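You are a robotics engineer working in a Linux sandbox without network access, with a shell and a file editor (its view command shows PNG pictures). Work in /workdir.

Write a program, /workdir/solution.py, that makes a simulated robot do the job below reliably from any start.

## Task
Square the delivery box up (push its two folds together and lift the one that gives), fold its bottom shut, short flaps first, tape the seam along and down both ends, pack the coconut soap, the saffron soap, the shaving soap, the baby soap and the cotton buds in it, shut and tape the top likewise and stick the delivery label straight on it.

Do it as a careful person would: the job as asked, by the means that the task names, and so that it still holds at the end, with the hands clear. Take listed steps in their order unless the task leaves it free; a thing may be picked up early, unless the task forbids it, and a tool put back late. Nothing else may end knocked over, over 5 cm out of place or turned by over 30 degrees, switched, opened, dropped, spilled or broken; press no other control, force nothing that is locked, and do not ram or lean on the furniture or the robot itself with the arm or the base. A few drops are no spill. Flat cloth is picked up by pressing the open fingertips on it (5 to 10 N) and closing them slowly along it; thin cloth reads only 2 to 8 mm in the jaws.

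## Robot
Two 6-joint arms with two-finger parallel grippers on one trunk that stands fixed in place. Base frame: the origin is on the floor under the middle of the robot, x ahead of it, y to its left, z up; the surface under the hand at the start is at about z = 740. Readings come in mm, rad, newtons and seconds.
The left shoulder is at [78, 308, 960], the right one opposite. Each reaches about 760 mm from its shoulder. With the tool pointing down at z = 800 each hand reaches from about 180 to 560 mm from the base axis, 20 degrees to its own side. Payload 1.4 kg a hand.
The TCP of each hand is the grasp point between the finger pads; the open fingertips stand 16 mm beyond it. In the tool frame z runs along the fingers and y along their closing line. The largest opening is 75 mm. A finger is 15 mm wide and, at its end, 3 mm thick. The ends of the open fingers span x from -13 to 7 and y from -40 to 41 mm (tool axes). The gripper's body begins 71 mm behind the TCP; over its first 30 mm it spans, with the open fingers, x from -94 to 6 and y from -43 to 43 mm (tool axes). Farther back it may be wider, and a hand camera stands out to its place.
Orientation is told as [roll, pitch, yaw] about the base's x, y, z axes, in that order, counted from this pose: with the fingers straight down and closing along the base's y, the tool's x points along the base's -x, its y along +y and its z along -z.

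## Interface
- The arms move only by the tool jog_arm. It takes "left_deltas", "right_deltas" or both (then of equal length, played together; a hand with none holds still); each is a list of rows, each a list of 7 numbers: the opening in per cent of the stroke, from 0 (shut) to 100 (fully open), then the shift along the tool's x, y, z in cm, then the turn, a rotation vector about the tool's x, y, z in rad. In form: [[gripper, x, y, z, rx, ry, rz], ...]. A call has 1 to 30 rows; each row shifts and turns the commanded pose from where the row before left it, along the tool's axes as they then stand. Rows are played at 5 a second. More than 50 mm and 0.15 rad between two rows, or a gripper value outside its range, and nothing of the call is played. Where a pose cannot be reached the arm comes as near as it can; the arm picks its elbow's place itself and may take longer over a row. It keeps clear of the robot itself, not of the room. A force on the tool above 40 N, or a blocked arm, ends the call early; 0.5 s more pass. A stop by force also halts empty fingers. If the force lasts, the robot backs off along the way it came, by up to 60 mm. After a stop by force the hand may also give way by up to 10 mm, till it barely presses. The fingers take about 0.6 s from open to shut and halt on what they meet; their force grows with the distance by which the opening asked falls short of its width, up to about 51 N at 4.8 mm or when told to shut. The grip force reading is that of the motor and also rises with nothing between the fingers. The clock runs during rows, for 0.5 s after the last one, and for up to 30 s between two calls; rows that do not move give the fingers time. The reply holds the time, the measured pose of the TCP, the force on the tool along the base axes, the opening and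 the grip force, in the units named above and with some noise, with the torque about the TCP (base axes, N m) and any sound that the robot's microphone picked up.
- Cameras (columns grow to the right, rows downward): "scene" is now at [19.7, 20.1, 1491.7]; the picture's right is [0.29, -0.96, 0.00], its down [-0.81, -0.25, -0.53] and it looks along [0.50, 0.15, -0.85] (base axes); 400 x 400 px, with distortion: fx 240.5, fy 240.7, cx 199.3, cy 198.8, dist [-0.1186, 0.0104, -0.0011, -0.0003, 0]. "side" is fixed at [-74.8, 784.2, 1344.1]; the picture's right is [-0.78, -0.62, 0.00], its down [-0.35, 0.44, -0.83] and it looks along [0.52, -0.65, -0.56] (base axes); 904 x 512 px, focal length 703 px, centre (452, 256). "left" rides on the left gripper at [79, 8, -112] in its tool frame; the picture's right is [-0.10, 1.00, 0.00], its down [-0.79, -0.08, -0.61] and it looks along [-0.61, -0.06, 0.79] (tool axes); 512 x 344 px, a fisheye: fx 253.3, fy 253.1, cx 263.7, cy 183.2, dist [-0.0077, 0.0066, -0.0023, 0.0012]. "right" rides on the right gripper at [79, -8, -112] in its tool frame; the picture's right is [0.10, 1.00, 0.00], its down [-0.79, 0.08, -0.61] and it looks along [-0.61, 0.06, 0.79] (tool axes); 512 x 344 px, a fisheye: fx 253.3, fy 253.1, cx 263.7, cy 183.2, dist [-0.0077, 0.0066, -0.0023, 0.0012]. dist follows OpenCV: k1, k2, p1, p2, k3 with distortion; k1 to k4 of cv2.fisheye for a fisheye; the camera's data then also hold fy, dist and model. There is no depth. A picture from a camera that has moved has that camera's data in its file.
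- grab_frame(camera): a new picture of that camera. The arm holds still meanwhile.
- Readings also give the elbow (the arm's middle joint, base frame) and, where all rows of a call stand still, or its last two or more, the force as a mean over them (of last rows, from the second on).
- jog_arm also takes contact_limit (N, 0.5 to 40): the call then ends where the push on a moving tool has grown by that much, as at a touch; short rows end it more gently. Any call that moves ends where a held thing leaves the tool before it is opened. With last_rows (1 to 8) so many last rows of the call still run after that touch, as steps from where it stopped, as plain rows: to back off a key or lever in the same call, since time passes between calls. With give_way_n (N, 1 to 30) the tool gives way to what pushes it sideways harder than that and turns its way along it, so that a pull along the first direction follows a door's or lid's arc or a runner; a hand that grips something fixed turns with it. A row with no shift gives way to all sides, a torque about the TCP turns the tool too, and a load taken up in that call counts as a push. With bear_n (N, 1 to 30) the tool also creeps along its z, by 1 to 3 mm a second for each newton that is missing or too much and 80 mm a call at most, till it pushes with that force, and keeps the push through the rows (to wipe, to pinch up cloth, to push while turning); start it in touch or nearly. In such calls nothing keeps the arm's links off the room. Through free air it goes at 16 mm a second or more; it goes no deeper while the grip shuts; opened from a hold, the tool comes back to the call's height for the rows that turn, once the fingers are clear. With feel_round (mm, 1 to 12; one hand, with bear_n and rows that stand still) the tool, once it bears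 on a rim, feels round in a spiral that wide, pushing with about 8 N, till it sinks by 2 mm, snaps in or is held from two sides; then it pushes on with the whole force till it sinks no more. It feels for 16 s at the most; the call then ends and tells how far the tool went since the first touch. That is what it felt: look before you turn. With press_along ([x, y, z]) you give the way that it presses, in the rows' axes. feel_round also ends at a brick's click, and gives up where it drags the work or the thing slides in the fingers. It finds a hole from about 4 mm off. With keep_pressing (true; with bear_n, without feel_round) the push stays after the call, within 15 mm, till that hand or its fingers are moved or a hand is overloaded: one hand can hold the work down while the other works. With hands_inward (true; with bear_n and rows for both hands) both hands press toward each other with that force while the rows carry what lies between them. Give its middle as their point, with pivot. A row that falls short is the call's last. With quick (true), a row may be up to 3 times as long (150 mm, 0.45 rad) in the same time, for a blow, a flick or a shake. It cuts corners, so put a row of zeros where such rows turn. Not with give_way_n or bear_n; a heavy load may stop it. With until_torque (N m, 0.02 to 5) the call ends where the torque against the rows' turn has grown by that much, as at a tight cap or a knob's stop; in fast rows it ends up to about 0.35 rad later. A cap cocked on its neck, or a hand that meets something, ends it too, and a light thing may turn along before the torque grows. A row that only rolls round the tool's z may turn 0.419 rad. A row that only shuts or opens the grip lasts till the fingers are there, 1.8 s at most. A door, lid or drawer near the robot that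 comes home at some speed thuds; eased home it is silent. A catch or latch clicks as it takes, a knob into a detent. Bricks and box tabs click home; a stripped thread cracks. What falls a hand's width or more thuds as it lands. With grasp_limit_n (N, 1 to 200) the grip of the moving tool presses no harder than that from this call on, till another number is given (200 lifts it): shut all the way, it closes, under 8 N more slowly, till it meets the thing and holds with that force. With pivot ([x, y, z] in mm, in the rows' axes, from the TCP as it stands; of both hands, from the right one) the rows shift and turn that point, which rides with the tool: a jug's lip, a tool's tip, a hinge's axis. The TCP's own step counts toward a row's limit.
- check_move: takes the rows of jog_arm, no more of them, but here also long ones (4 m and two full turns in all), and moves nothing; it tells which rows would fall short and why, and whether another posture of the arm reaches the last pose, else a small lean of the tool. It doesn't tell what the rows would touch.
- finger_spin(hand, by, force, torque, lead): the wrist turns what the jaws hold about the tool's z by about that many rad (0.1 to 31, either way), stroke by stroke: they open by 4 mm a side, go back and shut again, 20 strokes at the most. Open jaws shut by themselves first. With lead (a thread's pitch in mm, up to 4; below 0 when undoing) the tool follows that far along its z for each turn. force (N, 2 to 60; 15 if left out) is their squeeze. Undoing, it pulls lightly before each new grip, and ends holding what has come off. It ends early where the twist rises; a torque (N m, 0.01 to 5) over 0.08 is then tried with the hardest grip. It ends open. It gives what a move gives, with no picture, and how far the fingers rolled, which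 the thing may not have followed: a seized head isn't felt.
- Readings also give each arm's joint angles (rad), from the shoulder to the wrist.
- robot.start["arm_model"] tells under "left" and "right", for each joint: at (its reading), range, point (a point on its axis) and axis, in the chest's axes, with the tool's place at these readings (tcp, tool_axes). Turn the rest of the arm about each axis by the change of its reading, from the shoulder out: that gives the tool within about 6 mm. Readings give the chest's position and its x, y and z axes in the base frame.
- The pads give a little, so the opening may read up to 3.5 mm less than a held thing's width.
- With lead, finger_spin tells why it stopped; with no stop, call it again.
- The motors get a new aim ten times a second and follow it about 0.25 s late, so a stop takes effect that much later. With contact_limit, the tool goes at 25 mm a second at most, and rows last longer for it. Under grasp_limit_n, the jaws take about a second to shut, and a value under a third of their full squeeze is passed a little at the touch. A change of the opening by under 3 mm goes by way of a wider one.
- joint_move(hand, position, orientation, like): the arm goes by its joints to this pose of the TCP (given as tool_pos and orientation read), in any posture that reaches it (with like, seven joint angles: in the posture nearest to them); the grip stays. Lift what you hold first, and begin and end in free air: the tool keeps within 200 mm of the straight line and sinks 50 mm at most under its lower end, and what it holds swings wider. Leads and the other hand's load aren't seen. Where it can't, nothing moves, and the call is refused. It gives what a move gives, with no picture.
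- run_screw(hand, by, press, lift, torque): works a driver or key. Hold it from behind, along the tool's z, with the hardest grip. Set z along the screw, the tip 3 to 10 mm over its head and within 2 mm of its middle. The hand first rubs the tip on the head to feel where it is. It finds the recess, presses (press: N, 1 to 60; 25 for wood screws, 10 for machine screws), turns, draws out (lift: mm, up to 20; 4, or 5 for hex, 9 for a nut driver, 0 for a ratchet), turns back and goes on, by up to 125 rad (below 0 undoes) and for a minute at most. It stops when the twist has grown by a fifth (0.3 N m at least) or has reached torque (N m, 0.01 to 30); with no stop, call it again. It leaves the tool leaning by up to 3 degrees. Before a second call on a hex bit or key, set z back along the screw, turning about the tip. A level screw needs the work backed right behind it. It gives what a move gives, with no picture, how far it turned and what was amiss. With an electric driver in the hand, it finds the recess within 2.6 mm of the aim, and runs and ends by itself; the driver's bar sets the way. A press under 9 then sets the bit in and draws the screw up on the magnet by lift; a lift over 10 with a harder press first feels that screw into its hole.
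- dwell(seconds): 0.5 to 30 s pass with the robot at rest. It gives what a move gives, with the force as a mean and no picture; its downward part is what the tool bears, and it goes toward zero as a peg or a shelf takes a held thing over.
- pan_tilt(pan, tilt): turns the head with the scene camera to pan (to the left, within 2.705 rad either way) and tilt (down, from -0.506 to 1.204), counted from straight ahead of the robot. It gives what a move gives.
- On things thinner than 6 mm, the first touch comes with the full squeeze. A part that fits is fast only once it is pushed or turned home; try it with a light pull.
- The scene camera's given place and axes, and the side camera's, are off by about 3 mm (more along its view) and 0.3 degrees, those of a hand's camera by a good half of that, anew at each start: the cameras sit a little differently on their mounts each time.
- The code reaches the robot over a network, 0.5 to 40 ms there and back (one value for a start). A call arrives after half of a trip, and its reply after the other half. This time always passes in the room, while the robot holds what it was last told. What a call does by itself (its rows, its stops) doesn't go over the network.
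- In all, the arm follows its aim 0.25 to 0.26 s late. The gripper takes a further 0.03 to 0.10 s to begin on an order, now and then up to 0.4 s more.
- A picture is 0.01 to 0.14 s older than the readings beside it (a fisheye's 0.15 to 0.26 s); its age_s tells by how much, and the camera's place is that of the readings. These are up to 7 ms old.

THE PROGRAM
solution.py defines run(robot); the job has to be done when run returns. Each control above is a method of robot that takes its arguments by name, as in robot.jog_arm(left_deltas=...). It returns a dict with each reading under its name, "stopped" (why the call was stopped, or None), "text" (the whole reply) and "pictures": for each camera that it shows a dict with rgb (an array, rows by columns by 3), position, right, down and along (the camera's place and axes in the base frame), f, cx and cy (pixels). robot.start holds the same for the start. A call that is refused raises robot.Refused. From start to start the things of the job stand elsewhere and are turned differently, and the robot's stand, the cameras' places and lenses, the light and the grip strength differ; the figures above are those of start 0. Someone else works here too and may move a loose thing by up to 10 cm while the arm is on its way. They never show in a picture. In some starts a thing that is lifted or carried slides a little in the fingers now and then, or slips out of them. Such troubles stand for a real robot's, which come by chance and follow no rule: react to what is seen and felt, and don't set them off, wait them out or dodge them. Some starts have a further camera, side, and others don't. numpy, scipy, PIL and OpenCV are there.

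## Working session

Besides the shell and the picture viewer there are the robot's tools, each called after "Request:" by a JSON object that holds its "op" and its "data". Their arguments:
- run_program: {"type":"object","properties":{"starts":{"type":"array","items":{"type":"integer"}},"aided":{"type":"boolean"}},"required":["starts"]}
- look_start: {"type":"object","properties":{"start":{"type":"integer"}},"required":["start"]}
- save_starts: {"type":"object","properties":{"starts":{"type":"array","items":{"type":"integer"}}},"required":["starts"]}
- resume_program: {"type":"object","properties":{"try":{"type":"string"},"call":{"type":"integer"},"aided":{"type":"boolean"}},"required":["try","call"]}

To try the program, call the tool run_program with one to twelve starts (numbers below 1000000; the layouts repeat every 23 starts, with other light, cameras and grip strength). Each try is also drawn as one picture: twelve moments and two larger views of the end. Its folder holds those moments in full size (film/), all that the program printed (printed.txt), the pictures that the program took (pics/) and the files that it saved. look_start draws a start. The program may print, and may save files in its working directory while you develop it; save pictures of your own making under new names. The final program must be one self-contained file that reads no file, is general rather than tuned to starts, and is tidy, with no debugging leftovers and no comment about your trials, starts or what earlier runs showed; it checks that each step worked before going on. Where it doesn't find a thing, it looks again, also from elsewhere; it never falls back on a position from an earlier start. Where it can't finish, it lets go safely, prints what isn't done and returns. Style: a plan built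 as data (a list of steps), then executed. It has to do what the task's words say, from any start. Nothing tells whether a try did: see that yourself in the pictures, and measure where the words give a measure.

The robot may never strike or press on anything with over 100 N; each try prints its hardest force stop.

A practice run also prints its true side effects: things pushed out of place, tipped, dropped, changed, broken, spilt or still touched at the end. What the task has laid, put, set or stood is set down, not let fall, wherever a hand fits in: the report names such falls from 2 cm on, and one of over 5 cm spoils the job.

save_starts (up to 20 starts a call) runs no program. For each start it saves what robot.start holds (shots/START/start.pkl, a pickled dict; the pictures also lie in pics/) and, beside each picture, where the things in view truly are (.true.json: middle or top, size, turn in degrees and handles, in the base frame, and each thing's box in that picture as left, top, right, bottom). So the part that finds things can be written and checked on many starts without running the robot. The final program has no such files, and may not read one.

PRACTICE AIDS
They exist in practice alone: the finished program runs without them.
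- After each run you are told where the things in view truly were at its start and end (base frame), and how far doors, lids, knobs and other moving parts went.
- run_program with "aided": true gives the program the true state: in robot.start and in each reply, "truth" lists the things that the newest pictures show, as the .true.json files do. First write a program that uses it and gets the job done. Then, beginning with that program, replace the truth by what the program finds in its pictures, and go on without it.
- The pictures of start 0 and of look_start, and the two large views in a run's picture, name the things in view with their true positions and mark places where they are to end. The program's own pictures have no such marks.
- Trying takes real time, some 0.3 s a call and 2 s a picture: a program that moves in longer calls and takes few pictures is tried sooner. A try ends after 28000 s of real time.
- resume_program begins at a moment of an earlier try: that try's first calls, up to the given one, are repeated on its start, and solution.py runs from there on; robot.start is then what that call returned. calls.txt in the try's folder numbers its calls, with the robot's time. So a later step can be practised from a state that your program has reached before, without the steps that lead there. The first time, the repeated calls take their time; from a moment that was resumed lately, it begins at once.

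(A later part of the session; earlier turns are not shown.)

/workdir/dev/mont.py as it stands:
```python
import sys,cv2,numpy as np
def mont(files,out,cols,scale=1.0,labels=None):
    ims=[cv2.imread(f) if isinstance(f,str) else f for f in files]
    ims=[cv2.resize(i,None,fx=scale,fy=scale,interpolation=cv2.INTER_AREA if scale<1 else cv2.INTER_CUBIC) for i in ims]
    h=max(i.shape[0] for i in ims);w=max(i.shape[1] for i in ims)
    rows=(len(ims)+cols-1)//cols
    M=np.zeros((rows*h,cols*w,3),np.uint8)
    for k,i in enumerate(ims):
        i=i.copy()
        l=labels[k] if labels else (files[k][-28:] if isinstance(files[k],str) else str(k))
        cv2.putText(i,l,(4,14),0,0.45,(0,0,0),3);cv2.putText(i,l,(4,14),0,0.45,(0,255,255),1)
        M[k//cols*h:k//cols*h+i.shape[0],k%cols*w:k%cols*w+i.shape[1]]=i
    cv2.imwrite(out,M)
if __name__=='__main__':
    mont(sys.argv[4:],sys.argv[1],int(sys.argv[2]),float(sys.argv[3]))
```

```bash
cd /workdir; cat src/d_rig.py; cat dev/y.py
```

```text
from c_body import *

# ----------------------------------------------------------------------------------------------
# Moving the soft arms
# ----------------------------------------------------------------------------------------------

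TIP = vec(0, 0, 16)
STROKE = 75.0
SOFTNESS = 1 / vec(90, 90, 90, 10, 10, 9)
UNREAD_FLEX = vec(0.11, 0.11, 0.11, 0.035, 0.035, 0.035)
FIXED = {
    "table": [block(np.eye(4), (0, -1500, 500), (1500, 1500, TABLE))],
    "trunk": [block(np.eye(4), (-90, -448, 830), (190, 448, 897)), block(np.eye(4), (-90, -50, 890), (15, 50, 1560))],
}


class Trouble(Exception):
    """A step did not go as it should."""


class Stopped(Trouble):
    """A move ended early."""


class Aim:
    """Where the tool is truly to be, and the force with which its point `at` is to push there."""

    def __init__(self, T, push=(0, 0, 0), at=TIP):
        self.pose, self.push, self.at = T, np.asarray(push, float), at

    def toward(self, other, s):
        return Aim(blend(self.pose, other.pose, s), self.push + s * (other.push - self.push),
                   other.at if other.push.any() else self.at)


def tip_at(point, R, push=(0, 0, 0)):
    return Aim(pose(point, R) @ pose(-TIP), push)


class Arm:
    """One arm: its errors, its load and what it was last told."""

    def __init__(self, hand, reply):
        self.hand = hand
        self.zeros, self.stand = np.zeros(6), np.eye(4)
        self.weight, self.weight_at, self.carried = 0.0, np.zeros(3), None
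        self.read(reply)
        self.command, self.opening, self.aim = self.reading, self.gap, Aim(self.reading)

    def read(self, reply):
        turn = Rotation.from_euler("xyz", reply[self.hand + "_orientation"]).as_matrix()
        self.reading = pose(reply[self.hand + "_tool_pos"], turn @ np.diag([-1.0, 1.0, -1.0]))
        self.gap = min(STROKE, max(0.0, reply[self.hand + "_finger_gap"]))
        self.angles = joints_from_reading(self.hand, reply[self.hand + "_joint angles"])

    def carry(self, weight=0.0, at=(0, 0, 0), balls=None):
        self.weight, self.weight_at, self.carried = weight, vec(*at), balls

    def balls(self, gap=None):
        return hand_balls(max(self.gap, self.opening) if gap is None else gap, self.carried)

    def body(self, postures, gap=None):
        centres, radii = arm_balls(self.hand, postures, self.balls(gap))
        return apply(self.stand, centres), radii

    def posture_for(self, T):
        return inverse(self.hand, inv(self.stand) @ T)

    def pose_for(self, posture):
        return self.stand @ forward(self.hand, posture)

    def lag(self):
        return inverse(self.hand, self.command)[0] - inverse(self.hand, self.reading)[0]

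    def posture(self):
        return inverse(self.hand, self.reading)[0] + self.zeros - UNREAD_FLEX * self.lag()

    def tool(self):
        return self.pose_for(self.posture())

    def tip(self):
        return apply(self.tool(), TIP)

    def levers(self, posture, at):
        """Joint torques for each newton along the base axes at a point of the tool."""
        T, points, axes, _ = chain(self.hand, posture)
        return np.cross(axes, apply(T, at) - points) / 1000

    def order(self, aim):
        """The command that brings the tool to the aim."""
        posture, margin = self.posture_for(aim.pose)
        if margin < -0.03:
            raise Trouble(f"the {self.hand} hand cannot reach {aim.pose[:3, 3].round()}")
        torque = np.zeros(6)
        if aim.push.any():
            torque += self.levers(posture, aim.at) @ aim.push
        if self.weight:
            torque += self.levers(posture, self.weight_at)[:, 2] * self.weight
        told = posture - self.zeros + SOFTNESS * (1 + UNREAD_FLEX) * torque
        return forward(self.hand, np.clip(told, COMMAND_LOW, COMMAND_HIGH))

    def push(self, at=TIP):
        """The force with which the tool pushes, from how far the joints give way."""
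        posture = self.posture()
        torque = self.lag() / SOFTNESS - self.levers(posture, self.weight_at)[:, 2] * self.weight
        trust = vec(1, 1, 1, 6, 6, 6)
        return np.linalg.lstsq(self.levers(posture, at) * trust[:, None], torque * trust, rcond=None)[0]


COMMAND_LOW = np.maximum(JOINT_LOW + 0.004, vec(-9, -9, 0.3, -9, -9, -9))
COMMAND_HIGH = JOINT_HIGH - 0.004


class Rig:
    """The robot, with moves that keep clear of the known things."""

    def __init__(self, robot):
        self.robot = robot
        self.arms = {hand: Arm(hand, robot.start) for hand in SIDE}
        self.things = dict(FIXED)
        self.random = np.random.default_rng(0)

    def call(self, control, **arguments):
        reply = getattr(self.robot, control)(**arguments)
        if "t" in reply:
            for arm in self.arms.values():
                arm.read(reply)
        return reply

    def wait(self, seconds):
        self.call("dwell", seconds=seconds)

    def play(self, tracks, **options):
        """Plays, for each hand, a list of (aim, command) pairs, one to a row."""
        count = max(len(track) for track in tracks.values())
        for first in range(0, count, 30):
            rows = {}
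            for hand, track in tracks.items():
                arm, rows[hand + "_deltas"] = self.arms[hand], []
                for index in range(first, min(count, first + 30)):
                    arm.aim, command = track[min(index, len(track) - 1)]
                    change, arm.command = inv(arm.command) @ command, command
                    row = np.r_[100 * arm.opening / STROKE, change[:3, 3] / 10, rotvec(change)]
                    rows[hand + "_deltas"].append(row.tolist())
            reply = self.call("jog_arm", **rows, **options)
            if reply["stopped"] or "out of reach" in reply["text"]:
                for hand in tracks:
                    arm = self.arms[hand]
                    arm.command = arm.reading
                    arm.aim = Aim(arm.tool())
                raise Stopped(reply["stopped"] or "a hand could not go all the way")

    def follow(self, step=10.0, turn=0.1, **ways):
        """Both hands go straight from aim to aim, in step with each other."""
        ways = {hand: [a if isinstance(a, Aim) else Aim(a) for a in (way if isinstance(way, list) else [way])]
                for hand, way in ways.items()}
        tracks = {hand: [(self.arms[hand].aim, self.arms[hand].command)] for hand in ways}
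        for index in range(max(len(way) for way in ways.values())):
            legs = {hand: (tracks[hand][-1][0], way[min(index, len(way) - 1)]) for hand, way in ways.items()}
            rows = 1.0
            for hand, (start, end) in legs.items():
                far, wide = apart(start.pose, end.pose)
                told_far, told_wide = apart(tracks[hand][-1][1], self.arms[hand].order(end))
                rows = max(rows, far / step, wide / turn, told_far / max(step, 15), told_wide / 0.12)
            rows = math.ceil(rows - 0.05)
            for row in range(1, rows + 1):
                self._add_row(tracks, {hand: start.toward(end, row / rows) for hand, (start, end) in legs.items()})
        self.play({hand: track[1:] for hand, track in tracks.items()})

    def _add_row(self, tracks, aims):
        orders = {hand: (tracks[hand][-1][1], self.arms[hand].order(aim)) for hand, aim in aims.items()}
        parts = int(max((vec(*apart(*pair)) / (48, 0.145)).max() for pair in orders.values())) + 1
        for hand, (before, after) in orders.items():
            tracks[hand] += [(aims[hand], blend(before, after, (part + 1) / parts)) for part in range(parts)]

    def grip(self, limit=None, **gaps):
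        for hand, gap in gaps.items():
            self.arms[hand].opening = gap
        options = {} if limit is None else {"grasp_limit_n": limit}
        self.play({hand: [(self.arms[hand].aim, self.arms[hand].command)] for hand in gaps}, **options)

    def blocks(self, without=()):
        return [b for name, blocks in self.things.items() if name not in without for b in blocks]

    def other(self, hand):
        return self.arms["left" if hand == "right" else "right"]

    def room(self, hand, postures, blocks, beside=None, gap=None, touched=()):
        """Clearance of each ball in each posture; the fingers alone may meet the touched blocks."""
        centres, radii = self.arms[hand].body(postures, gap)
        room = block_distance(blocks, centres)
        if touched:
            rest = slice(2 * len(FINGER_BALLS), None)
            room[:, rest] = np.minimum(room[:, rest], block_distance(touched, centres[:, rest]) + 10)
        if beside is not None:
            distances = cdist(centres.reshape(-1, 3), beside[0].reshape(-1, 3)) - beside[1]
            room = np.minimum(room, distances.min(1).reshape(room.shape) - 10)
        return room - radii

    def ease(self, hand, poses, blocks, gap=None, beside=None, floor=-np.inf, touched=()):
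        """How comfortably the poses are reached: the least of clearance (mm) and joint margin (0.01 rad)."""
        solved = []
        for T in poses:
            solved.append(self.arms[hand].posture_for(T.pose if isinstance(T, Aim) else T))
            if 100 * solved[-1][1] <= floor:
                return 100 * solved[-1][1]
        postures, margins = zip(*solved)
        return min(100 * min(margins), self.room(hand, np.array(postures), blocks, beside, gap, touched).min())

    def route(self, hand, goal, beside, margin=18.0):
        """Postures that lead to the goal clear of everything."""
        arm, blocks = self.arms[hand], self.blocks()
        ends = np.array([arm.posture_for(arm.aim.pose)[0], goal])
        end_room, end_centres = self.room(hand, ends, blocks, beside), arm.body(ends)[0]

        def free(a, b):
            postures = np.linspace(a, b, int(np.abs((b - a) * JOINT_SWEEP).sum() / 14) + 2)
            for some in (postures[2::5], postures):
                if len(some):
                    gone = np.linalg.norm(arm.body(some)[0][:, None] - end_centres, axis=-1)
                    needed = np.minimum(margin, (end_room - 3 + 0.12 * gone).min(1))
                    if (self.room(hand, some, blocks, beside) < needed).any():
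                        return False
            return True

        path = self._search(*ends, free)
        if path is None:
            raise Trouble(f"no free way for the {hand} arm")
        for _ in range(25 if len(path) > 2 else 0):
            first, last = sorted(self.random.uniform(0, len(path) - 1, 2))
            a, b = (path[int(s)] + s % 1 * (path[int(s) + 1] - path[int(s)]) for s in (first, last))
            if int(first) < int(last) and free(a, b):
                path = path[:int(first) + 1] + [a, b] + path[int(last) + 1:]
        return path

    def _search(self, start, goal, free):
        """Grows a tree of postures from either end till the two join."""
        if free(start, goal):
            return [start, goal]
        trees = [[[start]], [[goal]]]
        for attempt in range(1500):
            tree, facing = trees[attempt % 2], trees[1 - attempt % 2]
            spread = vec(0.4, 0.5, 0.5, 0.6, 0.5, 0.6) * self.random.uniform(0.2, 1 + attempt / 300)
            target = start + self.random.uniform() * (goal - start) + spread * self.random.normal(size=6)
            target = np.clip(target, COMMAND_LOW + 0.12, COMMAND_HIGH - 0.12)
            branch = min(tree, key=lambda path: np.linalg.norm((path[-1] - target) * JOINT_SWEEP))
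            far = np.linalg.norm((branch[-1] - target) * JOINT_SWEEP)
            target = branch[-1] + (target - branch[-1]) * min(1, self.random.uniform(40, 250) / far)
            if free(branch[-1], target):
                tree.append(branch + [target])
                nearest = min(facing, key=lambda path: np.linalg.norm((path[-1] - target) * JOINT_SWEEP))
                if free(target, nearest[-1]):
                    return (tree[-1] + nearest[::-1])[::1 - 2 * (attempt % 2)]
        return None

    def travel(self, step=40.0, **goals):
        """Takes the hands to their goals through free air, both at once where their ways are apart."""
        standing = {hand: arm.posture() for hand, arm in self.arms.items()}
        paths = {}
        for hand, goal in goals.items():
            arm, other = self.arms[hand], self.other(hand)
            posture, margin = arm.posture_for(goal.pose if isinstance(goal, Aim) else goal)
            if margin < -0.03:
                raise Trouble(f"the {hand} hand cannot reach its goal")
            paths[hand] = self._paced(arm, self.route(hand, posture, other.body(standing[other.hand])), step)
            standing[hand] = posture
        groups = [[hand] for hand in paths]
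        if len(paths) == 2:
            rows = np.arange(max(len(path) for path in paths.values()))
            (a, ra), (b, rb) = (self.arms[h].body(p[np.minimum(rows, len(p) - 1)]) for h, p in paths.items())
            if min((cdist(p, q) - ra[:, None] - rb).min() for p, q in zip(a, b)) > 50:
                groups = [list(paths)]
        for group in groups:
            self.follow(48, 0.145, **{hand: [self.arms[hand].pose_for(q) for q in paths[hand]] for hand in group})

    @staticmethod
    def _paced(arm, path, step):
        """One posture for each row along the path, with a gentle start and end."""
        fine = np.vstack([np.linspace(a, b, 12, endpoint=False) for a, b in zip(path, path[1:])] + [path[-1]])
        poses = [arm.pose_for(q) for q in fine]
        costs = [max(vec(*apart(a, b)) / (step, 0.12 * step / 40)) for a, b in zip(poses, poses[1:])]
        costs = np.r_[0, np.cumsum(np.maximum(costs, np.abs(np.diff(fine, axis=0)).max(1) / 0.2))]
        speeds = np.r_[0.5, np.ones(math.ceil(max(0, costs[-1] - 1.4))), 0.6, 0.3]
        marks = np.cumsum(speeds) / speeds.sum() * costs[-1]
        return np.column_stack([np.interp(marks, costs, joint) for joint in fine.T])


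JOINT_SWEEP = vec(450, 450, 400, 250, 180, 100)


def best_choice(score, low, high, seeds=(), tries=400, enough=np.inf):
    """The values between low and high that score best: a random search that narrows round the leaders."""
    random, low, high = np.random.default_rng(0), vec(*low), vec(*high)
    leaders = []
    for attempt in range(tries):
        if attempt < len(seeds):
            values = np.clip(seeds[attempt], low, high)
        elif attempt < tries // 4:
            values = random.uniform(low, high)
        else:
            left = 1 - attempt / tries
            parent = leaders[int(random.uniform() * left * len(leaders))][1]
            spread = (high - low) * (0.03 + 0.25 * left) * random.uniform(0.2, 1)
            values = np.clip(parent + spread * random.normal(size=len(low)) * (random.uniform(size=len(low)) < 0.6), low, high)
        floor = leaders[-1][0] if len(leaders) == 8 else -np.inf
        leaders = sorted(leaders + [(score(values, floor), values)], key=lambda leader: -leader[0])[:8]
        if leaders[0][0] >= enough:
            break
    return leaders[0]
"""experiments on top of Rig"""
import sys; sys.path.insert(0,'/workdir/dev')
import x as OLD
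from x import pickle,os,glob,json,boxstate,load_view,mont,rectify,grid,layout_blocks,PARK
from d_rig import *
class XRig(Rig):
    n=0
    def call(s,control,**kw):
        r=Rig.call(s,control,**kw); s.n+=1
        if 't' in r: s.t=r['t']; s.last={k:v for k,v in r.items() if k not in('pictures','truth')}
        for t in r.get('truth',[]): s.truth[t['name']]=t
        odd=[l for l in r['text'].split('\n') if not l.startswith(('t:','left_','right_','chest','head','taken','stops so far')) and 'joints allow' not in l]
        if odd or r['stopped']: print('!',s.n,control,r['stopped'] or odd)
        return r
    def look(s,c): return View(s.call('grab_frame',camera=c)['pictures'][c])
    def save(s,name,**kw):
        d=dict(s.__dict__); d.pop('robot'); d['kw']=kw
        pickle.dump(d,open(f'/workdir/dev/ck_{name}.pkl','wb')); print('CK',name,os.path.basename(os.getcwd()),s.n)
def begin(robot,ck=None,lay=4):
    g=XRig(robot); g.truth={}; OLD.cal4()
    d=pickle.load(open(f'/workdir/dev/ck_{ck}.pkl','rb')) if ck else {}
    if 'arms' in d:
        g.__dict__.update(d)
        if 't' in robot.start:
            for a in g.arms.values(): a.read(robot.start)
        return g
    g.things['stuff']=layout_blocks(pickle.load(open('/workdir/dev/layouts.pkl','rb'))[lay])[2:]+[block(np.eye(4),(690,0,740),(900,500,1010))]
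    for h,a in g.arms.items():
        a.zeros,a.stand=OLD.CAL[h]
        if d: a.command=d['cmd'][h]; a.opening=d['grip'][h]*.75; g.n=d['n']
        a.aim=Aim(a.tool())
    return g
def state(g,cams=('side',),say=True):
    s=OLD.state(g,cams,say)
    if s:
        g.fl={**getattr(g,'fl',{}),**s[2]}; g.things['box']=list(carton(s[0],s[1],g.fl).values()); g.B=s[0]; g.corner=s[1]
    return s
def tips(g): print('   ',*[f'{h} {a.tip().round(1)} {a.push().round(1)}' for h,a in g.arms.items()])
def quarter(g,T,xy,hx,hz,off=(0,0),f=4,p0={'left':70,'right':60},de=55,cams=('side',)):
    c=T[:3,3].copy(); yaw=heading(T[:3,1])-np.pi/2
    def W(h,d,out,f,lift=0):
        s=SIDE[h]; u=d/90; z=740+hx*np.sin(d*DEG)+hz*np.cos(d*DEG)+lift
        B=flat_pose(*(c[:2]*(1-u)+vec(*xy)*u),yaw*(1-u),z)@pose(R=rot(Y,d*DEG))
        return tip_at(apply(B,vec(off[0],s*(73.6+out+4),off[1])),B[:3,:3]@rot(Y,-p0[h]*DEG)@rot(X,-s*de*DEG)@aimed(0,0,-90*DEG),-s*B[:3,1]*f)
    for a in g.arms.values(): a.opening=75
    g.travel(**{h:W(h,0,20,0,10) for h in SIDE})
    g.follow(6,**{h:[W(h,0,0,0),W(h,0,0,f)] for h in SIDE}); state(g,cams); tips(g)
    g.follow(10,**{h:[W(h,d,0,f,10) for d in range(0,46,5)] for h in SIDE}); state(g,cams); tips(g)
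    g.follow(10,**{h:[W(h,d,0,f,10) for d in range(50,91,5)]+[W(h,90,0,f,0)] for h in SIDE}); state(g,cams); tips(g)
    g.follow(6,**{h:[W(h,90,0,0),W(h,90,25,0,10)] for h in SIDE}); return state(g,cams)
def upright(g):
    """level frame at the table under the box's middle, x ahead; and hinge height of the short flaps"""
    B=g.B; return flat_pose(*B[:2,3],wrap(heading(B[:3,0]),np.pi),B[2,3])
def short_way(F,e,R,thetas,dy=0):
    W=[]
    for th in thetas:
        r=np.interp(th,[0,90,140],[50,42,36]); t=th*DEG
        W.append(tip_at(apply(F,[e*(101.8-r*np.sin(t)+5*np.cos(t)),dy,47+r*np.cos(t)+4*np.sin(t)]),R))
    return W
def plan_short(g,F,corner,top=135):
    C=carton(F,corner,{('front',1):-10*DEG,('back',1):-10*DEG}); blocks=g.blocks(['box'])+[b for k,b in C.items() if k in ('front','back','left','right',('front',1),('back',1))]
    res=[]
    for e in (1,-1):
        def P(v): return {h:(e*SIDE[h],aimed(-SIDE[h]*p[0]*DEG,p[1]*DEG,SIDE[h]*p[2]*DEG),SIDE[h]*p[3]) for h,p in zip(SIDE,(v[:4],v[4:]))}
        def score(v,floor):
            s=99;B=[]
            for h,p in P(v).items():
                W=short_way(F,p[0],p[1],(-30,45,90,top),p[2]); s=min(s,g.ease(h,W,blocks,0,floor=floor))
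                if s<=floor: return s
                B.append(g.arms[h].body(np.array([g.arms[h].posture_for(w.pose)[0] for w in W]),0))
            return min(s,min((cdist(p,q)-B[0][1][:,None]-B[1][1]).min() for p,q in zip(B[0][0],B[1][0]))-20)
        s,v=best_choice(score,(0,0,-150,-35)*2,(150,55,150,35)*2,tries=900); print(e,round(s),v.round(0),end=' | '); res.append((s,P(v)))
    print(); return max(res,key=lambda r:r[0])[1]
class Fake:
    start=pickle.load(open('/workdir/shots/4/start.pkl','rb'))
LAY=pickle.load(open('/workdir/dev/layouts.pkl','rb'))
SPIRAL=[(-22,75,0,0),(-6,60,0,0),(8,51,1,1),(20,42,1.5,2),(30,30,1.5,3),(37,15,0.5,3.5),(38,0,0,3.5),(36,-20,0,3),(34,-42,0,3)]
def spiral(F,e,R,dy=0,S=SPIRAL): return [tip_at(apply(F,[e*(101.8-u),dy,47+w]),R,F[:3,:3]@vec(-e*fx,0,-fz)) for u,w,fx,fz in S]
def plan_one(g,F,e):
    C=carton(F,g.corner); blocks=g.blocks(['box'])+[b for k,b in C.items() if k in ('front','back',('front',1),('back',1))]
    res=[]
    for h in SIDE:
        o=g.other(h); bes=o.body(o.posture())
        R=lambda p:aimed(-SIDE[h]*p[0]*DEG,p[1]*DEG,SIDE[h]*p[2]*DEG)
        def score(p,floor):
            W=spiral(F,e,R(p)); s=g.ease(h,W[::4],blocks,0,bes,floor)
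            return s if s<floor else min(s,15+g.ease(h,W[-1:],[C['left'],C['right']],0))
        s,v=best_choice(score,(0,0,-150),(150,55,150),tries=250); print(h,e,round(s),v.round(0),end=' | '); res.append((s,h,R(v)))
    print(); return max(res,key=lambda r:r[0])[1:]
def arcway(F,e,R,thetas,f=4.5,dy=0,r=59):
    n=F[:3,:3]@vec(-e,0,-1); cs=[R@vec(a,b,0) for a in (-7,7) for b in (-3,3)]; W=[]
    for th in thetas:
        t=th*DEG; nn=F[:3,:3]@vec(-e*np.cos(t),0,-np.sin(t)); c=max(cs,key=lambda c:c@n); c=c-F[:3,1]*(c@F[:3,1])
        off=1.8+max(0,11.5*np.sin(30*DEG-t)); u,w=r*np.sin(t)-off*np.cos(t),r*np.cos(t)+off*np.sin(t)
        W.append(tip_at(apply(F,[e*(101.8-u),dy,47+w])-c,R,-Z*f))
    return W
def foldway(F,e,R,thetas,dy=0,r=52):
    n=F[:3,:3]@vec(-e,0,-1); c=max([R@vec(a,b,0) for a in (-7,7) for b in (-3,3)],key=lambda c:c@n); c=c-F[:3,1]*(c@F[:3,1]); W=[]
    for th in thetas:
        t=th*DEG; rr=np.interp(th,[0,60,90,135],[r+4,r,r-8,r]); u,w=rr*np.sin(t)-1.8*np.cos(t),rr*np.cos(t)+1.8*np.sin(t)
        W.append(tip_at(apply(F,[e*(101.8-u),dy,47+w])-c,R,F[:3,:3]@vec(-e*np.cos(t),0,-np.sin(t))*np.interp(th,[0,35],[0,2.4])))
    return W
def plan_held(g,F,e,mode='pinch',tries=500):
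    C=carton(F); others=g.blocks(['box']); res=[]
    for h in SIDE:
        o=g.other(h).hand; s=SIDE[o]; side='back' if s>0 else 'front'
        R=lambda p:rot(X,-SIDE[h]*p[0]*DEG)@rot(Y,-p[1]*DEG)@aimed(0,0,SIDE[h]*p[2]*DEG)
        def H(p):
            if mode=='pinch': return F@pose((0,s*71.8,50.6),rot(X,-s*8*DEG))@pose((p[4],0,58),rot(Y,-p[5]*DEG)@aimed(0,0))
            return tip_at(apply(F,(-e*112,s*p[7],30)),rot(X,-s*p[4]*DEG)@rot(Y,-p[5]*DEG)@aimed(0,0,s*p[6]*DEG)).pose
        def score(p,floor):
            if mode=='pinch': v=g.ease(o,[H(p)],others,0,None,floor,list(C.values()))
            else: v=min(g.ease(o,[H(p)],others,0,None,floor),30+3*g.ease(o,[H(p)],list(C.values()),0,None,floor))
            if v<=floor: return v
            W=foldway(F,e,R(p),(-25,45,90,135),p[3]*SIDE[h]); bes=g.arms[o].body(g.arms[o].posture_for(H(p))[0],0)
            v=min(v,g.ease(h,W,others,0,bes,floor))
            if v<=floor: return v
            return min(v,18+g.ease(h,W,[C['front',1],C['back',1],C['left'],C['right']],0))
        lo,hi=((-85,-20),(85,80)) if mode=='pinch' else ((0,-30,-120,-10),(80,80,120,10))
        sc,v=best_choice(score,(-20,-20,-120,-20)+lo,(40,60,120,20)+hi,tries=tries); print(h,e,round(sc),v.round(0),end=' | '); res.append((sc,h,R(v),v[3]*SIDE[h],H(v)))
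    print(); return max(res,key=lambda r:r[0])[1:]
```

```bash
cd /workdir; cat runs/022_start4/printed.txt | head -80; cat dev/sh.py; cat dev/x.py
```

```text
left 1 36 [ 13.  33.  10. -19. -57.  60.] | right 1 14 [ 31.  35. 109.  20. -56.  39.] | 
63 box [399. 133. 861.] x [-1.    0.07 -0.  ] z [0. 0. 1.] c 86.8 bb=2 fb=0 lb=2 rb=0 bt=1
(-10, 0, 10, 20) [-0.9   1.22  4.75] [-0.36 -0.13 -1.99] [ 1.64  0.85 -1.15]
65 box [394. 132. 861.] x [-1.    0.08 -0.  ] z [-0. -0.  1.] c 86.8 bb=2 fb=0 lb=7 rb=0 bt=1
(30, 45, 60) [17.45  0.02 30.89] [ 0.22 -1.47 -8.13] [ 1.64  0.85 -1.15]
67 box [339. 136. 861.] x [-1.    0.06 -0.  ] z [-0.  0.  1.] c 86.7 bb=2 fb=0 lb=4 rb=0 bt=1 lt=0
(75, 90) [2.02 5.25 0.61] [ 0.01 -0.83 -2.72] [ 1.63  0.84 -1.14]
69 box [340. 136. 866.] x [-1.    0.06  0.04] z [ 0.04 -0.01  1.  ] c 86.7 bb=2 fb=0 lb=2 rb=0 bt=2 lt=0
(105, 120) [16.86  2.96 27.21] [ 2.75 -2.17 -8.18] [ 1.67  0.83 -1.13]
71 box [351. 135. 873.] x [-0.99  0.06  0.13] z [ 0.13 -0.02  0.99] c 86.7 bb=1 fb=0 lb=-0 rb=0 lt=0
(135, 145) [34.44 -1.59 49.48] [ 3.34 -2.43 -9.78] [ 1.58  0.73 -1.1 ]
74 box [335. 137. 861.] x [-1.    0.06 -0.  ] z [-0. -0.  1.] c 86.7 bb=1 fb=0 lb=1 rb=0 bt=2
left -1 23 [23. 22. 89. 12. 85. 24.] | right -1 26 [23. 15. 95. 12. 79. 14.] | 
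87 box [346. 136. 863.] x [-1.    0.05  0.02] z [ 0.02 -0.    1.  ] c 87.2 bb=1 fb=1 lb=1 rb=4 rt=1
(-10, 0, 10, 20) [-1.62 -1.    2.29] [ 1.58  0.48 -1.45] [  1.1   -0.83 -11.2 ]
89 box [375. 135. 861.] x [-1.    0.03  0.  ] z [ 0. -0.  1.] c 94.3 bb=1 fb=1 lb=1 rb=2 rt=1
(30, 45, 60) [-1.48 -5.13 -2.15] [ 1.35  0.2  -2.02] [-0.12  0.03 -3.51]
91 box [377. 135. 861.] x [-1.    0.03  0.  ] z [ 0. -0.  1.] c 94.1 bb=1 fb=1 lb=1 rb=2 rt=1
(75, 90) [-5.53 -7.34 -7.77] [ 0.37  0.37 -1.25] [-0.11 -0.02 -3.42]
93 box [377. 138. 861.] x [-1.    0.03  0.  ] z [ 0. -0.  1.] c 94.1 bb=1 fb=1 lb=1 rb=2 rt=1
(105, 120) [-3.32 -2.25  6.97] [-0.07  1.71 -5.26] [-0.08 -0.34 -3.42]
95 box [376. 139. 862.] x [-1.    0.04 -0.01] z [-0.01  0.    1.  ] c 94.7 bb=1 fb=1 lb=1 rb=-2 rt=1
(135, 145) [ 4.42  3.57 26.97] [ 0.18  3.58 -9.99] [-0.18 -0.46 -3.24]
99 box [376. 139. 861.] x [-1.    0.03  0.  ] z [0. 0. 1.] c 93.6 bb=1 fb=1 lb=1 rb=-1 ft=1 rt=1
CK short 022_start4 105
import sys; sys.path.insert(0,'/workdir/dev')
from x import *
run=sorted(os.listdir('/workdir/runs'))[-1]
a=dict(cam='side',crop=(280,30,680,380),cols=4,scale=1,sel=slice(None),run=run)
for s in sys.argv[1:]:
    k,v=s.split('='); a[k]=v if k in('cam','run','out') else eval(v)
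sheet(**a)
"""experiment helpers (development only)"""
import sys,json,pickle,os,glob
sys.path.insert(0,'/workdir/src')
from a_geom import *
np.set_printoptions(precision=2,suppress=True,linewidth=200)
def load_view(png):
    d=json.load(open(png[:-4]+'.json')); d['rgb']=cv2.imread(png)[:,:,::-1].copy(); return View(d)
class Bot:
    def __init__(s,robot,cmd=None):
        s.r=robot; s.last=robot.start; s.n=0; s.log=[]
        s.cmd={h:s.meas(h) for h in SIDE}; s.grip={h:100. for h in SIDE}
        s.truth={t['name']:t for t in robot.start.get('truth',[])}
    def save(s,name,**kw):
        pickle.dump(dict(cmd=s.cmd,grip=s.grip,n=s.n,kw=kw),open(f'/workdir/dev/ck_{name}.pkl','wb')); print('CK',name,os.path.basename(os.getcwd()),s.n)
    def load(s,name):
        d=pickle.load(open(f'/workdir/dev/ck_{name}.pkl','rb')); s.cmd=d['cmd'];s.grip=d['grip'];s.n=d['n']; return d['kw']
    def meas(s,h):
        return pose(s.last[h+'_tool_pos'],Rotation.from_euler('xyz',s.last[h+'_orientation']).as_matrix()@np.diag([-1.,1,-1]))
    def q(s,h): return joints_from_reading(h,s.last[h+'_joint angles'])
    def F(s,h): return np.array(s.last[h+'_wrist_force'])
    def call(s,name,**kw):
        r=getattr(s.r,name)(**kw); s.n+=1
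        if 't' in r:
            s.last=r
        for t in r.get('truth',[]): s.truth[t['name']]=t
        odd=[l for l in r['text'].split('\n') if not l.startswith(('t:','left_','right_','chest','head','taken','stops so far')) and 'joints allow' not in l]
        if odd or r['stopped']: print('!',s.n,name,r['stopped'] or odd)
        return r
    def rec(s,**kw):
        s.log.append(dict(n=s.n,cmd={h:s.cmd[h].copy() for h in SIDE},last={k:v for k,v in s.last.items() if k not in('pictures','truth','text')},**kw)); pickle.dump(s.log,open('log.pkl','wb'))
    def look(s,c):
        r=s.call('grab_frame',camera=c); s.rec(cam=c,pic=r['pictures'][c],truth=r.get('truth')); return View(r['pictures'][c])
    def play(s,paths,**kw):
        """paths: hand -> list of (T,grip)"""
        n=max(len(p) for p in paths.values())
        for i in range(0,n,30):
            a={}
            for h,p in paths.items():
                rows=[]
                for k in range(i,min(n,i+30)):
                    T,g=p[min(k,len(p)-1)]; D=inv(s.cmd[h])@T
                    rows.append([float(g),*map(float,D[:3,3]/10),*map(float,rotvec(D))]); s.cmd[h]=T; s.grip[h]=g
                a[h+'_deltas']=rows
            r=s.call('jog_arm',**a,**kw)
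            if r['stopped'] or 'out of reach' in r['text']:
                for h in paths: s.cmd[h]=s.meas(h)
                s.rec(); return False
            s.rec()
        return True
    def go(s,step=25,turn=0.12,grip=None,joint=False,kw={},**t):
        t={h:([v] if isinstance(v,np.ndarray) else list(v)) for h,v in t.items()}
        paths={h:[] for h in t}; cur={h:s.cmd[h] for h in t}
        for k in range(max(map(len,t.values()))):
            nxt={h:t[h][min(k,len(t[h])-1)] for h in t}
            for h in t:
                q,m=inverse(h,nxt[h])
                if m<0: print('UNREACHABLE',h,q,m)
            f={h:((lambda u,a=inverse(h,cur[h])[0],b=inverse(h,nxt[h])[0],h=h:forward(h,a+u*(b-a))) if joint else (lambda u,a=cur[h],b=nxt[h]:blend(a,b,u))) for h in t}
            n=1
            for h in t:
                P=[f[h](u) for u in np.linspace(0,1,11)]
                d=np.array([apart(a,b) for a,b in zip(P,P[1:])]).max(0)*10
                n=max(n,int(np.ceil(max(d[0]/step,d[1]/turn)-1e-6)))
            for h in t:
                g=s.grip[h] if grip is None else (grip.get(h,s.grip[h]) if isinstance(grip,dict) else grip)
                paths[h]+=[(f[h]((i+1)/n),g) for i in range(n)]
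            cur=nxt
        return s.play(paths,**kw)
    def setgrip(s,kw={},**g): return s.play({h:[(s.cmd[h],v)]*2 for h,v in g.items()},**kw)
    def box(s):
        o=[]
        for n,t in sorted(s.truth.items()):
            if n=='delivery box': o.append(f"box {t['centre']} yaw {t['yaw']} tilt {t['tilt']}")
            elif n.startswith('delivery box') and 'now' in t: o.append(''.join(w[0] for w in n.split()[2:])+f"={t['now']:.0f}")
        return ' '.join(o)
def rectify(v,T,xr,yr,res=1.0):
    xs=np.arange(xr[0],xr[1],res);ys=np.arange(yr[1],yr[0],-res)
    G=np.stack([*np.meshgrid(xs,ys),np.zeros((len(ys),len(xs)))],-1)
    uv=v.project(apply(T,G)).astype(np.float32)
    return cv2.remap(np.ascontiguousarray(v.rgb[:,:,::-1]),uv[...,0],uv[...,1],cv2.INTER_CUBIC)
def grid(im,xr,yr,res,step=50):
    for x in range(int(np.ceil(xr[0]/step))*step,xr[1],step):
        u=int((x-xr[0])/res); im[::4,u]=(0,255,255); cv2.putText(im,str(x),(u+2,im.shape[0]-4),0,0.4,(0,255,255))
    for y in range(int(np.ceil((yr[0]+1)/step))*step,yr[1],step):
        w=int((yr[1]-y)/res); im[w,::4]=(0,255,255); cv2.putText(im,str(y),(2,w-2),0,0.4,(0,255,255))
    return im
from mont import mont
CAL={}
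def to_read(h,T):
    dq,D=CAL[h]; return forward(h,inverse(h,T@inv(D))[0]-dq)
def to_true(h,T):
    dq,D=CAL[h]; return forward(h,inverse(h,T)[0]+dq)@D
def tgo(b,**k):
    for h in SIDE:
        if h in k:
            L=[k[h]] if isinstance(k[h],np.ndarray) else k[h]
            for T in L:
                q,m=inverse(h,T)
                if m<0: print('UNREACH true',h,q,m)
            k[h]=[to_read(h,T) for T in L]
    return b.go(**k)
PARK={h:pose((230,SIDE[h]*520,1030),aimed(SIDE[h]*0.9,0.5)) for h in SIDE}
COMP=1/vec(90,90,90,10,10,9)
LOAD={h:None for h in SIDE}
def setcal(h,dq,b):
    B=pose(arm_base(h)); CAL[h]=(vec(*dq)*DEG,B@pose(b[:3],rot(vec(*b[3:],0)*DEG,1))@inv(B))
def cal4():
    setcal('left',(0.24,0.5,-0.04,-2.65,-0.09,-0.25),(-11.8,-1,-0.55,0.29,-0.72))
    setcal('right',(-0.17,0.63,-0.09,-2.1,0.6,-4.1),(-9.7,0.8,-0.24,-0.15,-0.65))
def to_read(h,T):
    F=None
    if isinstance(T,tuple): T,F,at=(*T,vec(0,0,12))[:3]
    dq,B=CAL[h]; q,m=inverse(h,inv(B)@T); W=np.zeros(6)
    if F is not None: W+=np.r_[F,np.cross(T[:3,:3]@at,F)]/1000
    if LOAD[h]: F=Z*LOAD[h][0]; W+=np.r_[F,np.cross(T[:3,:3]@LOAD[h][1],F)]/1000
    if m<0: print('UNREACH true',h,q,m)
    return forward(h,q-dq+COMP*(jacobian(h,q).T@W))
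def to_true(h,T):
    dq,B=CAL[h]; return B@forward(h,inverse(h,T)[0]+dq)
def tgo(b,**k):
    for h in SIDE:
        if h in k: k[h]=[to_read(h,T) for T in (k[h] if isinstance(k[h],list) else [k[h]])]
    return b.go(**k)
def tip(p,R): return pose(p,R)@pose((0,0,-16))
def tipof(b,h): return apply(to_true(h,b.meas(h)),[0,0,16])
def sheet(run,cam='side',crop=None,cols=4,scale=1,sel=slice(None),out='view/a.jpg'):
    F=sorted(glob.glob(f'/workdir/runs/{run}*/pics/*_{cam}.png'))[1:][sel]
    ims=[cv2.imread(f) for f in F]
    if crop: ims=[i[crop[1]:crop[3],crop[0]:crop[2]] for i in ims]
    mont(ims,'/workdir/'+out,cols,scale,[os.path.basename(f)[:-4] for f in F])
CAMT={h:pose((79,8*SIDE[h],-112),Rotation.from_matrix(np.column_stack([(-0.1*SIDE[h],1,0),(-0.79,-0.08*SIDE[h],-0.61),(-0.61,-0.06*SIDE[h],0.79)])).as_matrix()) for h in SIDE}
GG=pose((-48,-17.5,-5),tool_axes((0,0,-1),(0,-1,0)))
def gunat(p,pitch,yaw=0):
    R=rot(Z,yaw*DEG)@rot(Y,pitch*DEG)@np.column_stack([X,Z,-Y])
    return pose(p,R)@pose((-141,50,0))@GG
from b_model import *
def boxstate(things):
    """pose (z toward the bottom), corner, flaps from a truth list"""
    t={o['name'][13:]:o for o in things if o['name'].startswith('delivery box')}
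    c=[(180-o['now'] if n.startswith('back') else o['now']) for n,o in t.items() if n.endswith('wall')]
    corner=np.mean(c)*DEG if c else 90*DEG
    fl={(n.split()[0],1 if 'bottom' in n else -1):o['now']*DEG for n,o in t.items() if n.endswith('flap')}
    B=carton(np.eye(4),corner,fl); W=wall_frames(corner); A=[];P=[]
    for n,o in t.items():
        if n=='': A.append(B['front'][0][:3,3]);P.append(o['centre'])
        elif n.endswith('wall'): A.append(B[n.split()[0]][0][:3,3]);P.append(o['centre'])
        elif n.endswith('flap'):
            w=n.split()[0];e=1 if 'bottom' in n else -1
            A.append(apply(W[w],[0,-CARD/2,e*HALF_HEIGHT[w]]));P.append(o['pivot']);A.append(B[w,e][0][:3,3]);P.append(o['centre'])
    if len(A)<4: return None
    A,P=np.array(A),np.array(P); R=Rotation.align_vectors(P-P.mean(0),A-A.mean(0))[0].as_matrix()
    return pose(P.mean(0)-R@A.mean(0),R),corner,fl
def state(b,cams=('side',),say=True):
    b.truth={}
    for c in cams: b.look(c)
    s=boxstate(b.truth.values())
    if s and say: print(b.n,'box',s[0][:3,3].round(0),'x',s[0][:3,0].round(2),'z',s[0][:3,2].round(2),'c %.1f'%(s[1]/DEG),' '.join(f"{w[0]}{'b' if e>0 else 't'}={a/DEG:.0f}" for (w,e),a in sorted(s[2].items(),key=lambda k:(-k[0][1],k[0][0]))))
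    return s
def force(b,h,at=(0,0,12)):
    """push of the tool from the joints' deflection"""
    q=inverse(h,b.meas(h))[0]; tau=(inverse(h,b.cmd[h])[0]-q)/COMP; J=jacobian(h,q); R=b.meas(h)[:3,:3]
    def A(at): return np.array([J.T@np.r_[f,np.cross(R@at,f)]/1000 for f in np.eye(3)]).T
    if LOAD[h]: tau=tau-A(LOAD[h][1])@Z*LOAD[h][0]
    w=1/vec(1,1,1,.15,.15,.15); return np.linalg.lstsq(A(vec(*at))*w[:,None],tau*w,rcond=None)[0].round(1)
def quarter(b,T,xy,hx,hz,f=4,p0={'left':70,'right':50},be=35,cams=('side',),shear=0):
    """T: frame at the box's middle with y across the long walls"""
    c=T[:3,3].copy(); yaw=heading(T[:3,1])-np.pi/2
    def W(h,d,out,f,lift=0):
        s=SIDE[h]; u=d/90; z=740+hx*np.sin(d*DEG)+hz*np.cos(d*DEG)+lift
        B=flat_pose(*(c[:2]*(1-u)+vec(*xy)*u),yaw*(1-u),z)
        return (B@tip(vec(0,s*(73.6+out+4),0),rot(Y,-(p0[h]-d)*DEG)@rot(X,-s*(90-be)*DEG)@aimed(0,0,-90*DEG)),-s*B[:3,1]*f)
    tgo(b,joint=True,grip=100,**{h:W(h,0,40,0) for h in SIDE})
    tgo(b,step=6,**{h:[W(h,0,0,0),W(h,0,0,f)] for h in SIDE}); state(b,cams); print([(tipof(b,h),force(b,h)) for h in SIDE])
    tgo(b,step=10,**{h:[W(h,d,0,f,10) for d in range(0,46,5)] for h in SIDE}); state(b,cams)
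    tgo(b,step=10,**{h:[W(h,d,0,f,10) for d in range(50,91,5)]+[W(h,90,0,f,0)] for h in SIDE}); state(b,cams)
    tgo(b,step=6,**{h:[W(h,90,0,0),W(h,90,40,0)] for h in SIDE}); return state(b,cams)
from c_body import *
def layout_blocks(l,goods=True):
    B=[(pose((500,0,690)),vec(500,1000,50)),block(np.eye(4),(-70,-430,835),(195,430,895)),(flat_pose(*l['feeder'][:2],l['feeder'][2]*DEG,777.5),vec(60,59,37.5))]
    G=flat_pose(*l['gun'][:2],l['gun'][2]*DEG,769); B+=[block(G,(-153,-29,-15),(-20,-6,15)),block(G,(-20,-63,-29),(154,63,29))]
    S={'coconut soap':(76,30,52),'saffron soap':(76,30,52),'shaving soap':(56,34,40),'baby soap':(70,28,48),'cotton buds':(80,36,44)}
    if goods:
        for n,g in l['goods'].items(): B.append((flat_pose(g[0],g[1],g[2]*DEG,740+S[n][2]/2),vec(*S[n])/2))
    return B
```

```bash
cd /workdir; python3 dev/sh.py run=022 cam=side cols=4 scale=0.8 'sel=slice(0,8)'; head -30 runs/022_start4/calls.txt
```

```text
1 4.0 s jog_arm
2 5.1 s pan_tilt
3 9.7 s jog_arm
4 9.7 s grab_frame
5 13.1 s jog_arm
6 13.1 s grab_frame
7 14.6 s jog_arm
8 14.6 s grab_frame
9 15.8 s pan_tilt
10 21.9 s jog_arm
11 24.7 s jog_arm
12 24.7 s grab_frame
13 24.7 s grab_frame
14 25.8 s jog_arm
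15 28.1 s jog_arm
16 28.1 s grab_frame
17 29.3 s jog_arm
18 29.3 s grab_frame
19 30.2 s jog_arm
20 30.2 s grab_frame
21 31.2 s jog_arm
22 31.2 s grab_frame
23 32.1 s jog_arm
24 32.1 s grab_frame
25 33.1 s jog_arm
26 33.1 s grab_frame
27 36.1 s jog_arm
28 36.1 s grab_frame
29 40.7 s jog_arm
30 40.7 s grab_frame
```

View /workdir/view/a.jpg

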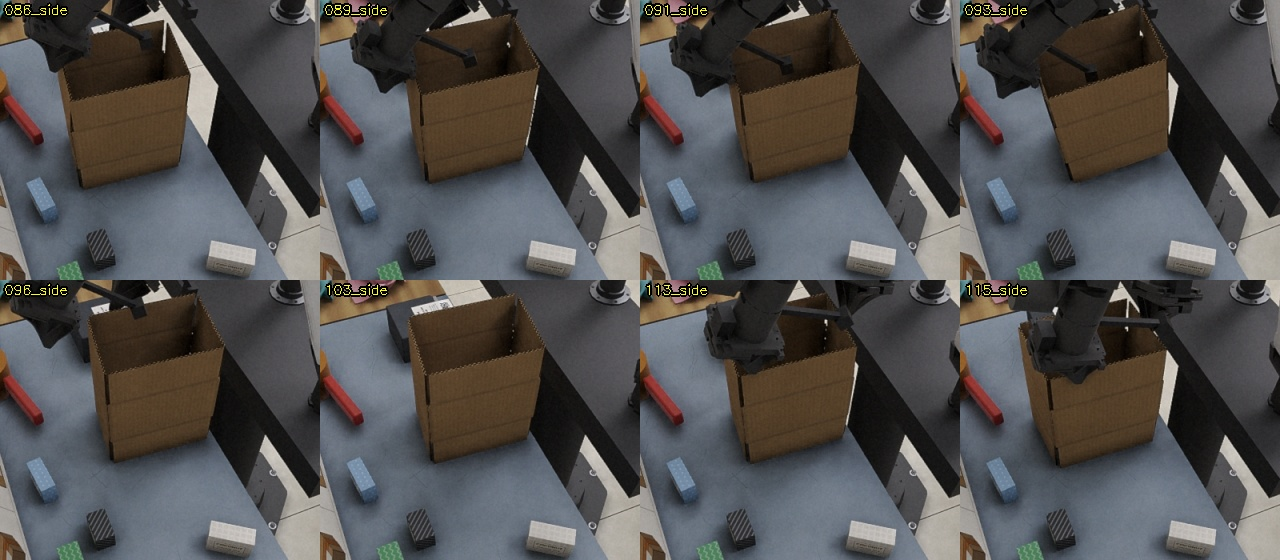

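View /workdir/start0/pics/000_side.png

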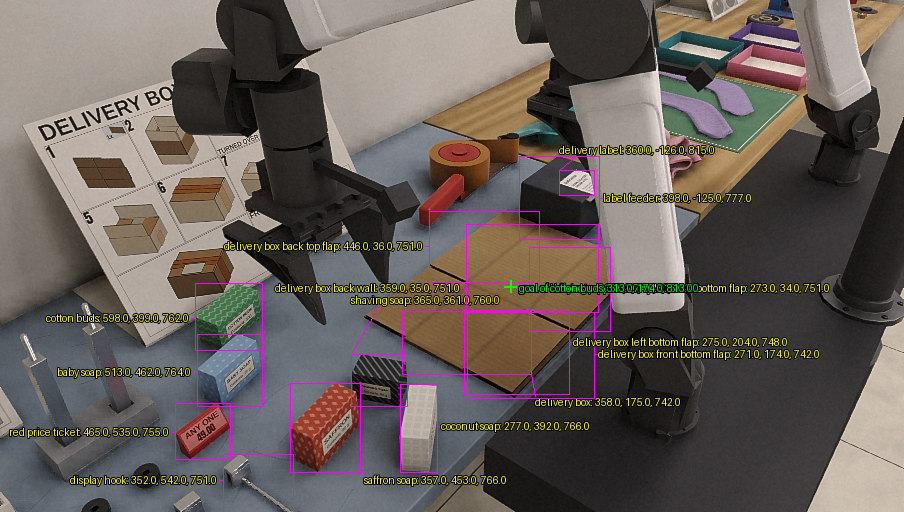

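```bash
cd /workdir; ls runs/022_start4/pics | grep png | tr '\n' ' '; ls runs/022_start4/film; sed -n 56,70p runs/022_start4/calls.txt; python3 - <<'E'
import sys; sys.path.insert(0,'dev')
from y import *
ims=[cv2.imread(f'runs/022_start4/pics/{n}_side.png')[0:400,200:750] for n in ('086','113')]
mont(ims,'view/a.jpg',2,1.2)
E
```

```text
075_scene.png 084_side.png 086_side.png 089_side.png 091_side.png 093_side.png 096_side.png 097_scene.png 103_side.png 104_scene.png 113_side.png 115_side.png 117_side.png 119_side.png 121_side.png 125_side.png 126_scene.png 132_side.png 133_scene.png 00_95s.png
01_95s.png
02_109s.png
03_115s.png
04_121s.png
05_132s.png
06_132s.png
07_148s.png
08_166s.png
09_169s.png
10_180s.png
11_180s.png
56 94.7 s grab_frame
57 97.5 s jog_arm
58 102.0 s jog_arm
59 103.5 s jog_arm
60 104.4 s jog_arm
61 108.5 s jog_arm
62 110.8 s jog_arm
63 110.8 s grab_frame
64 113.0 s jog_arm
65 113.0 s grab_frame
66 114.7 s jog_arm
67 114.7 s grab_frame
68 116.5 s jog_arm
69 116.5 s grab_frame
70 118.1 s jog_arm
```

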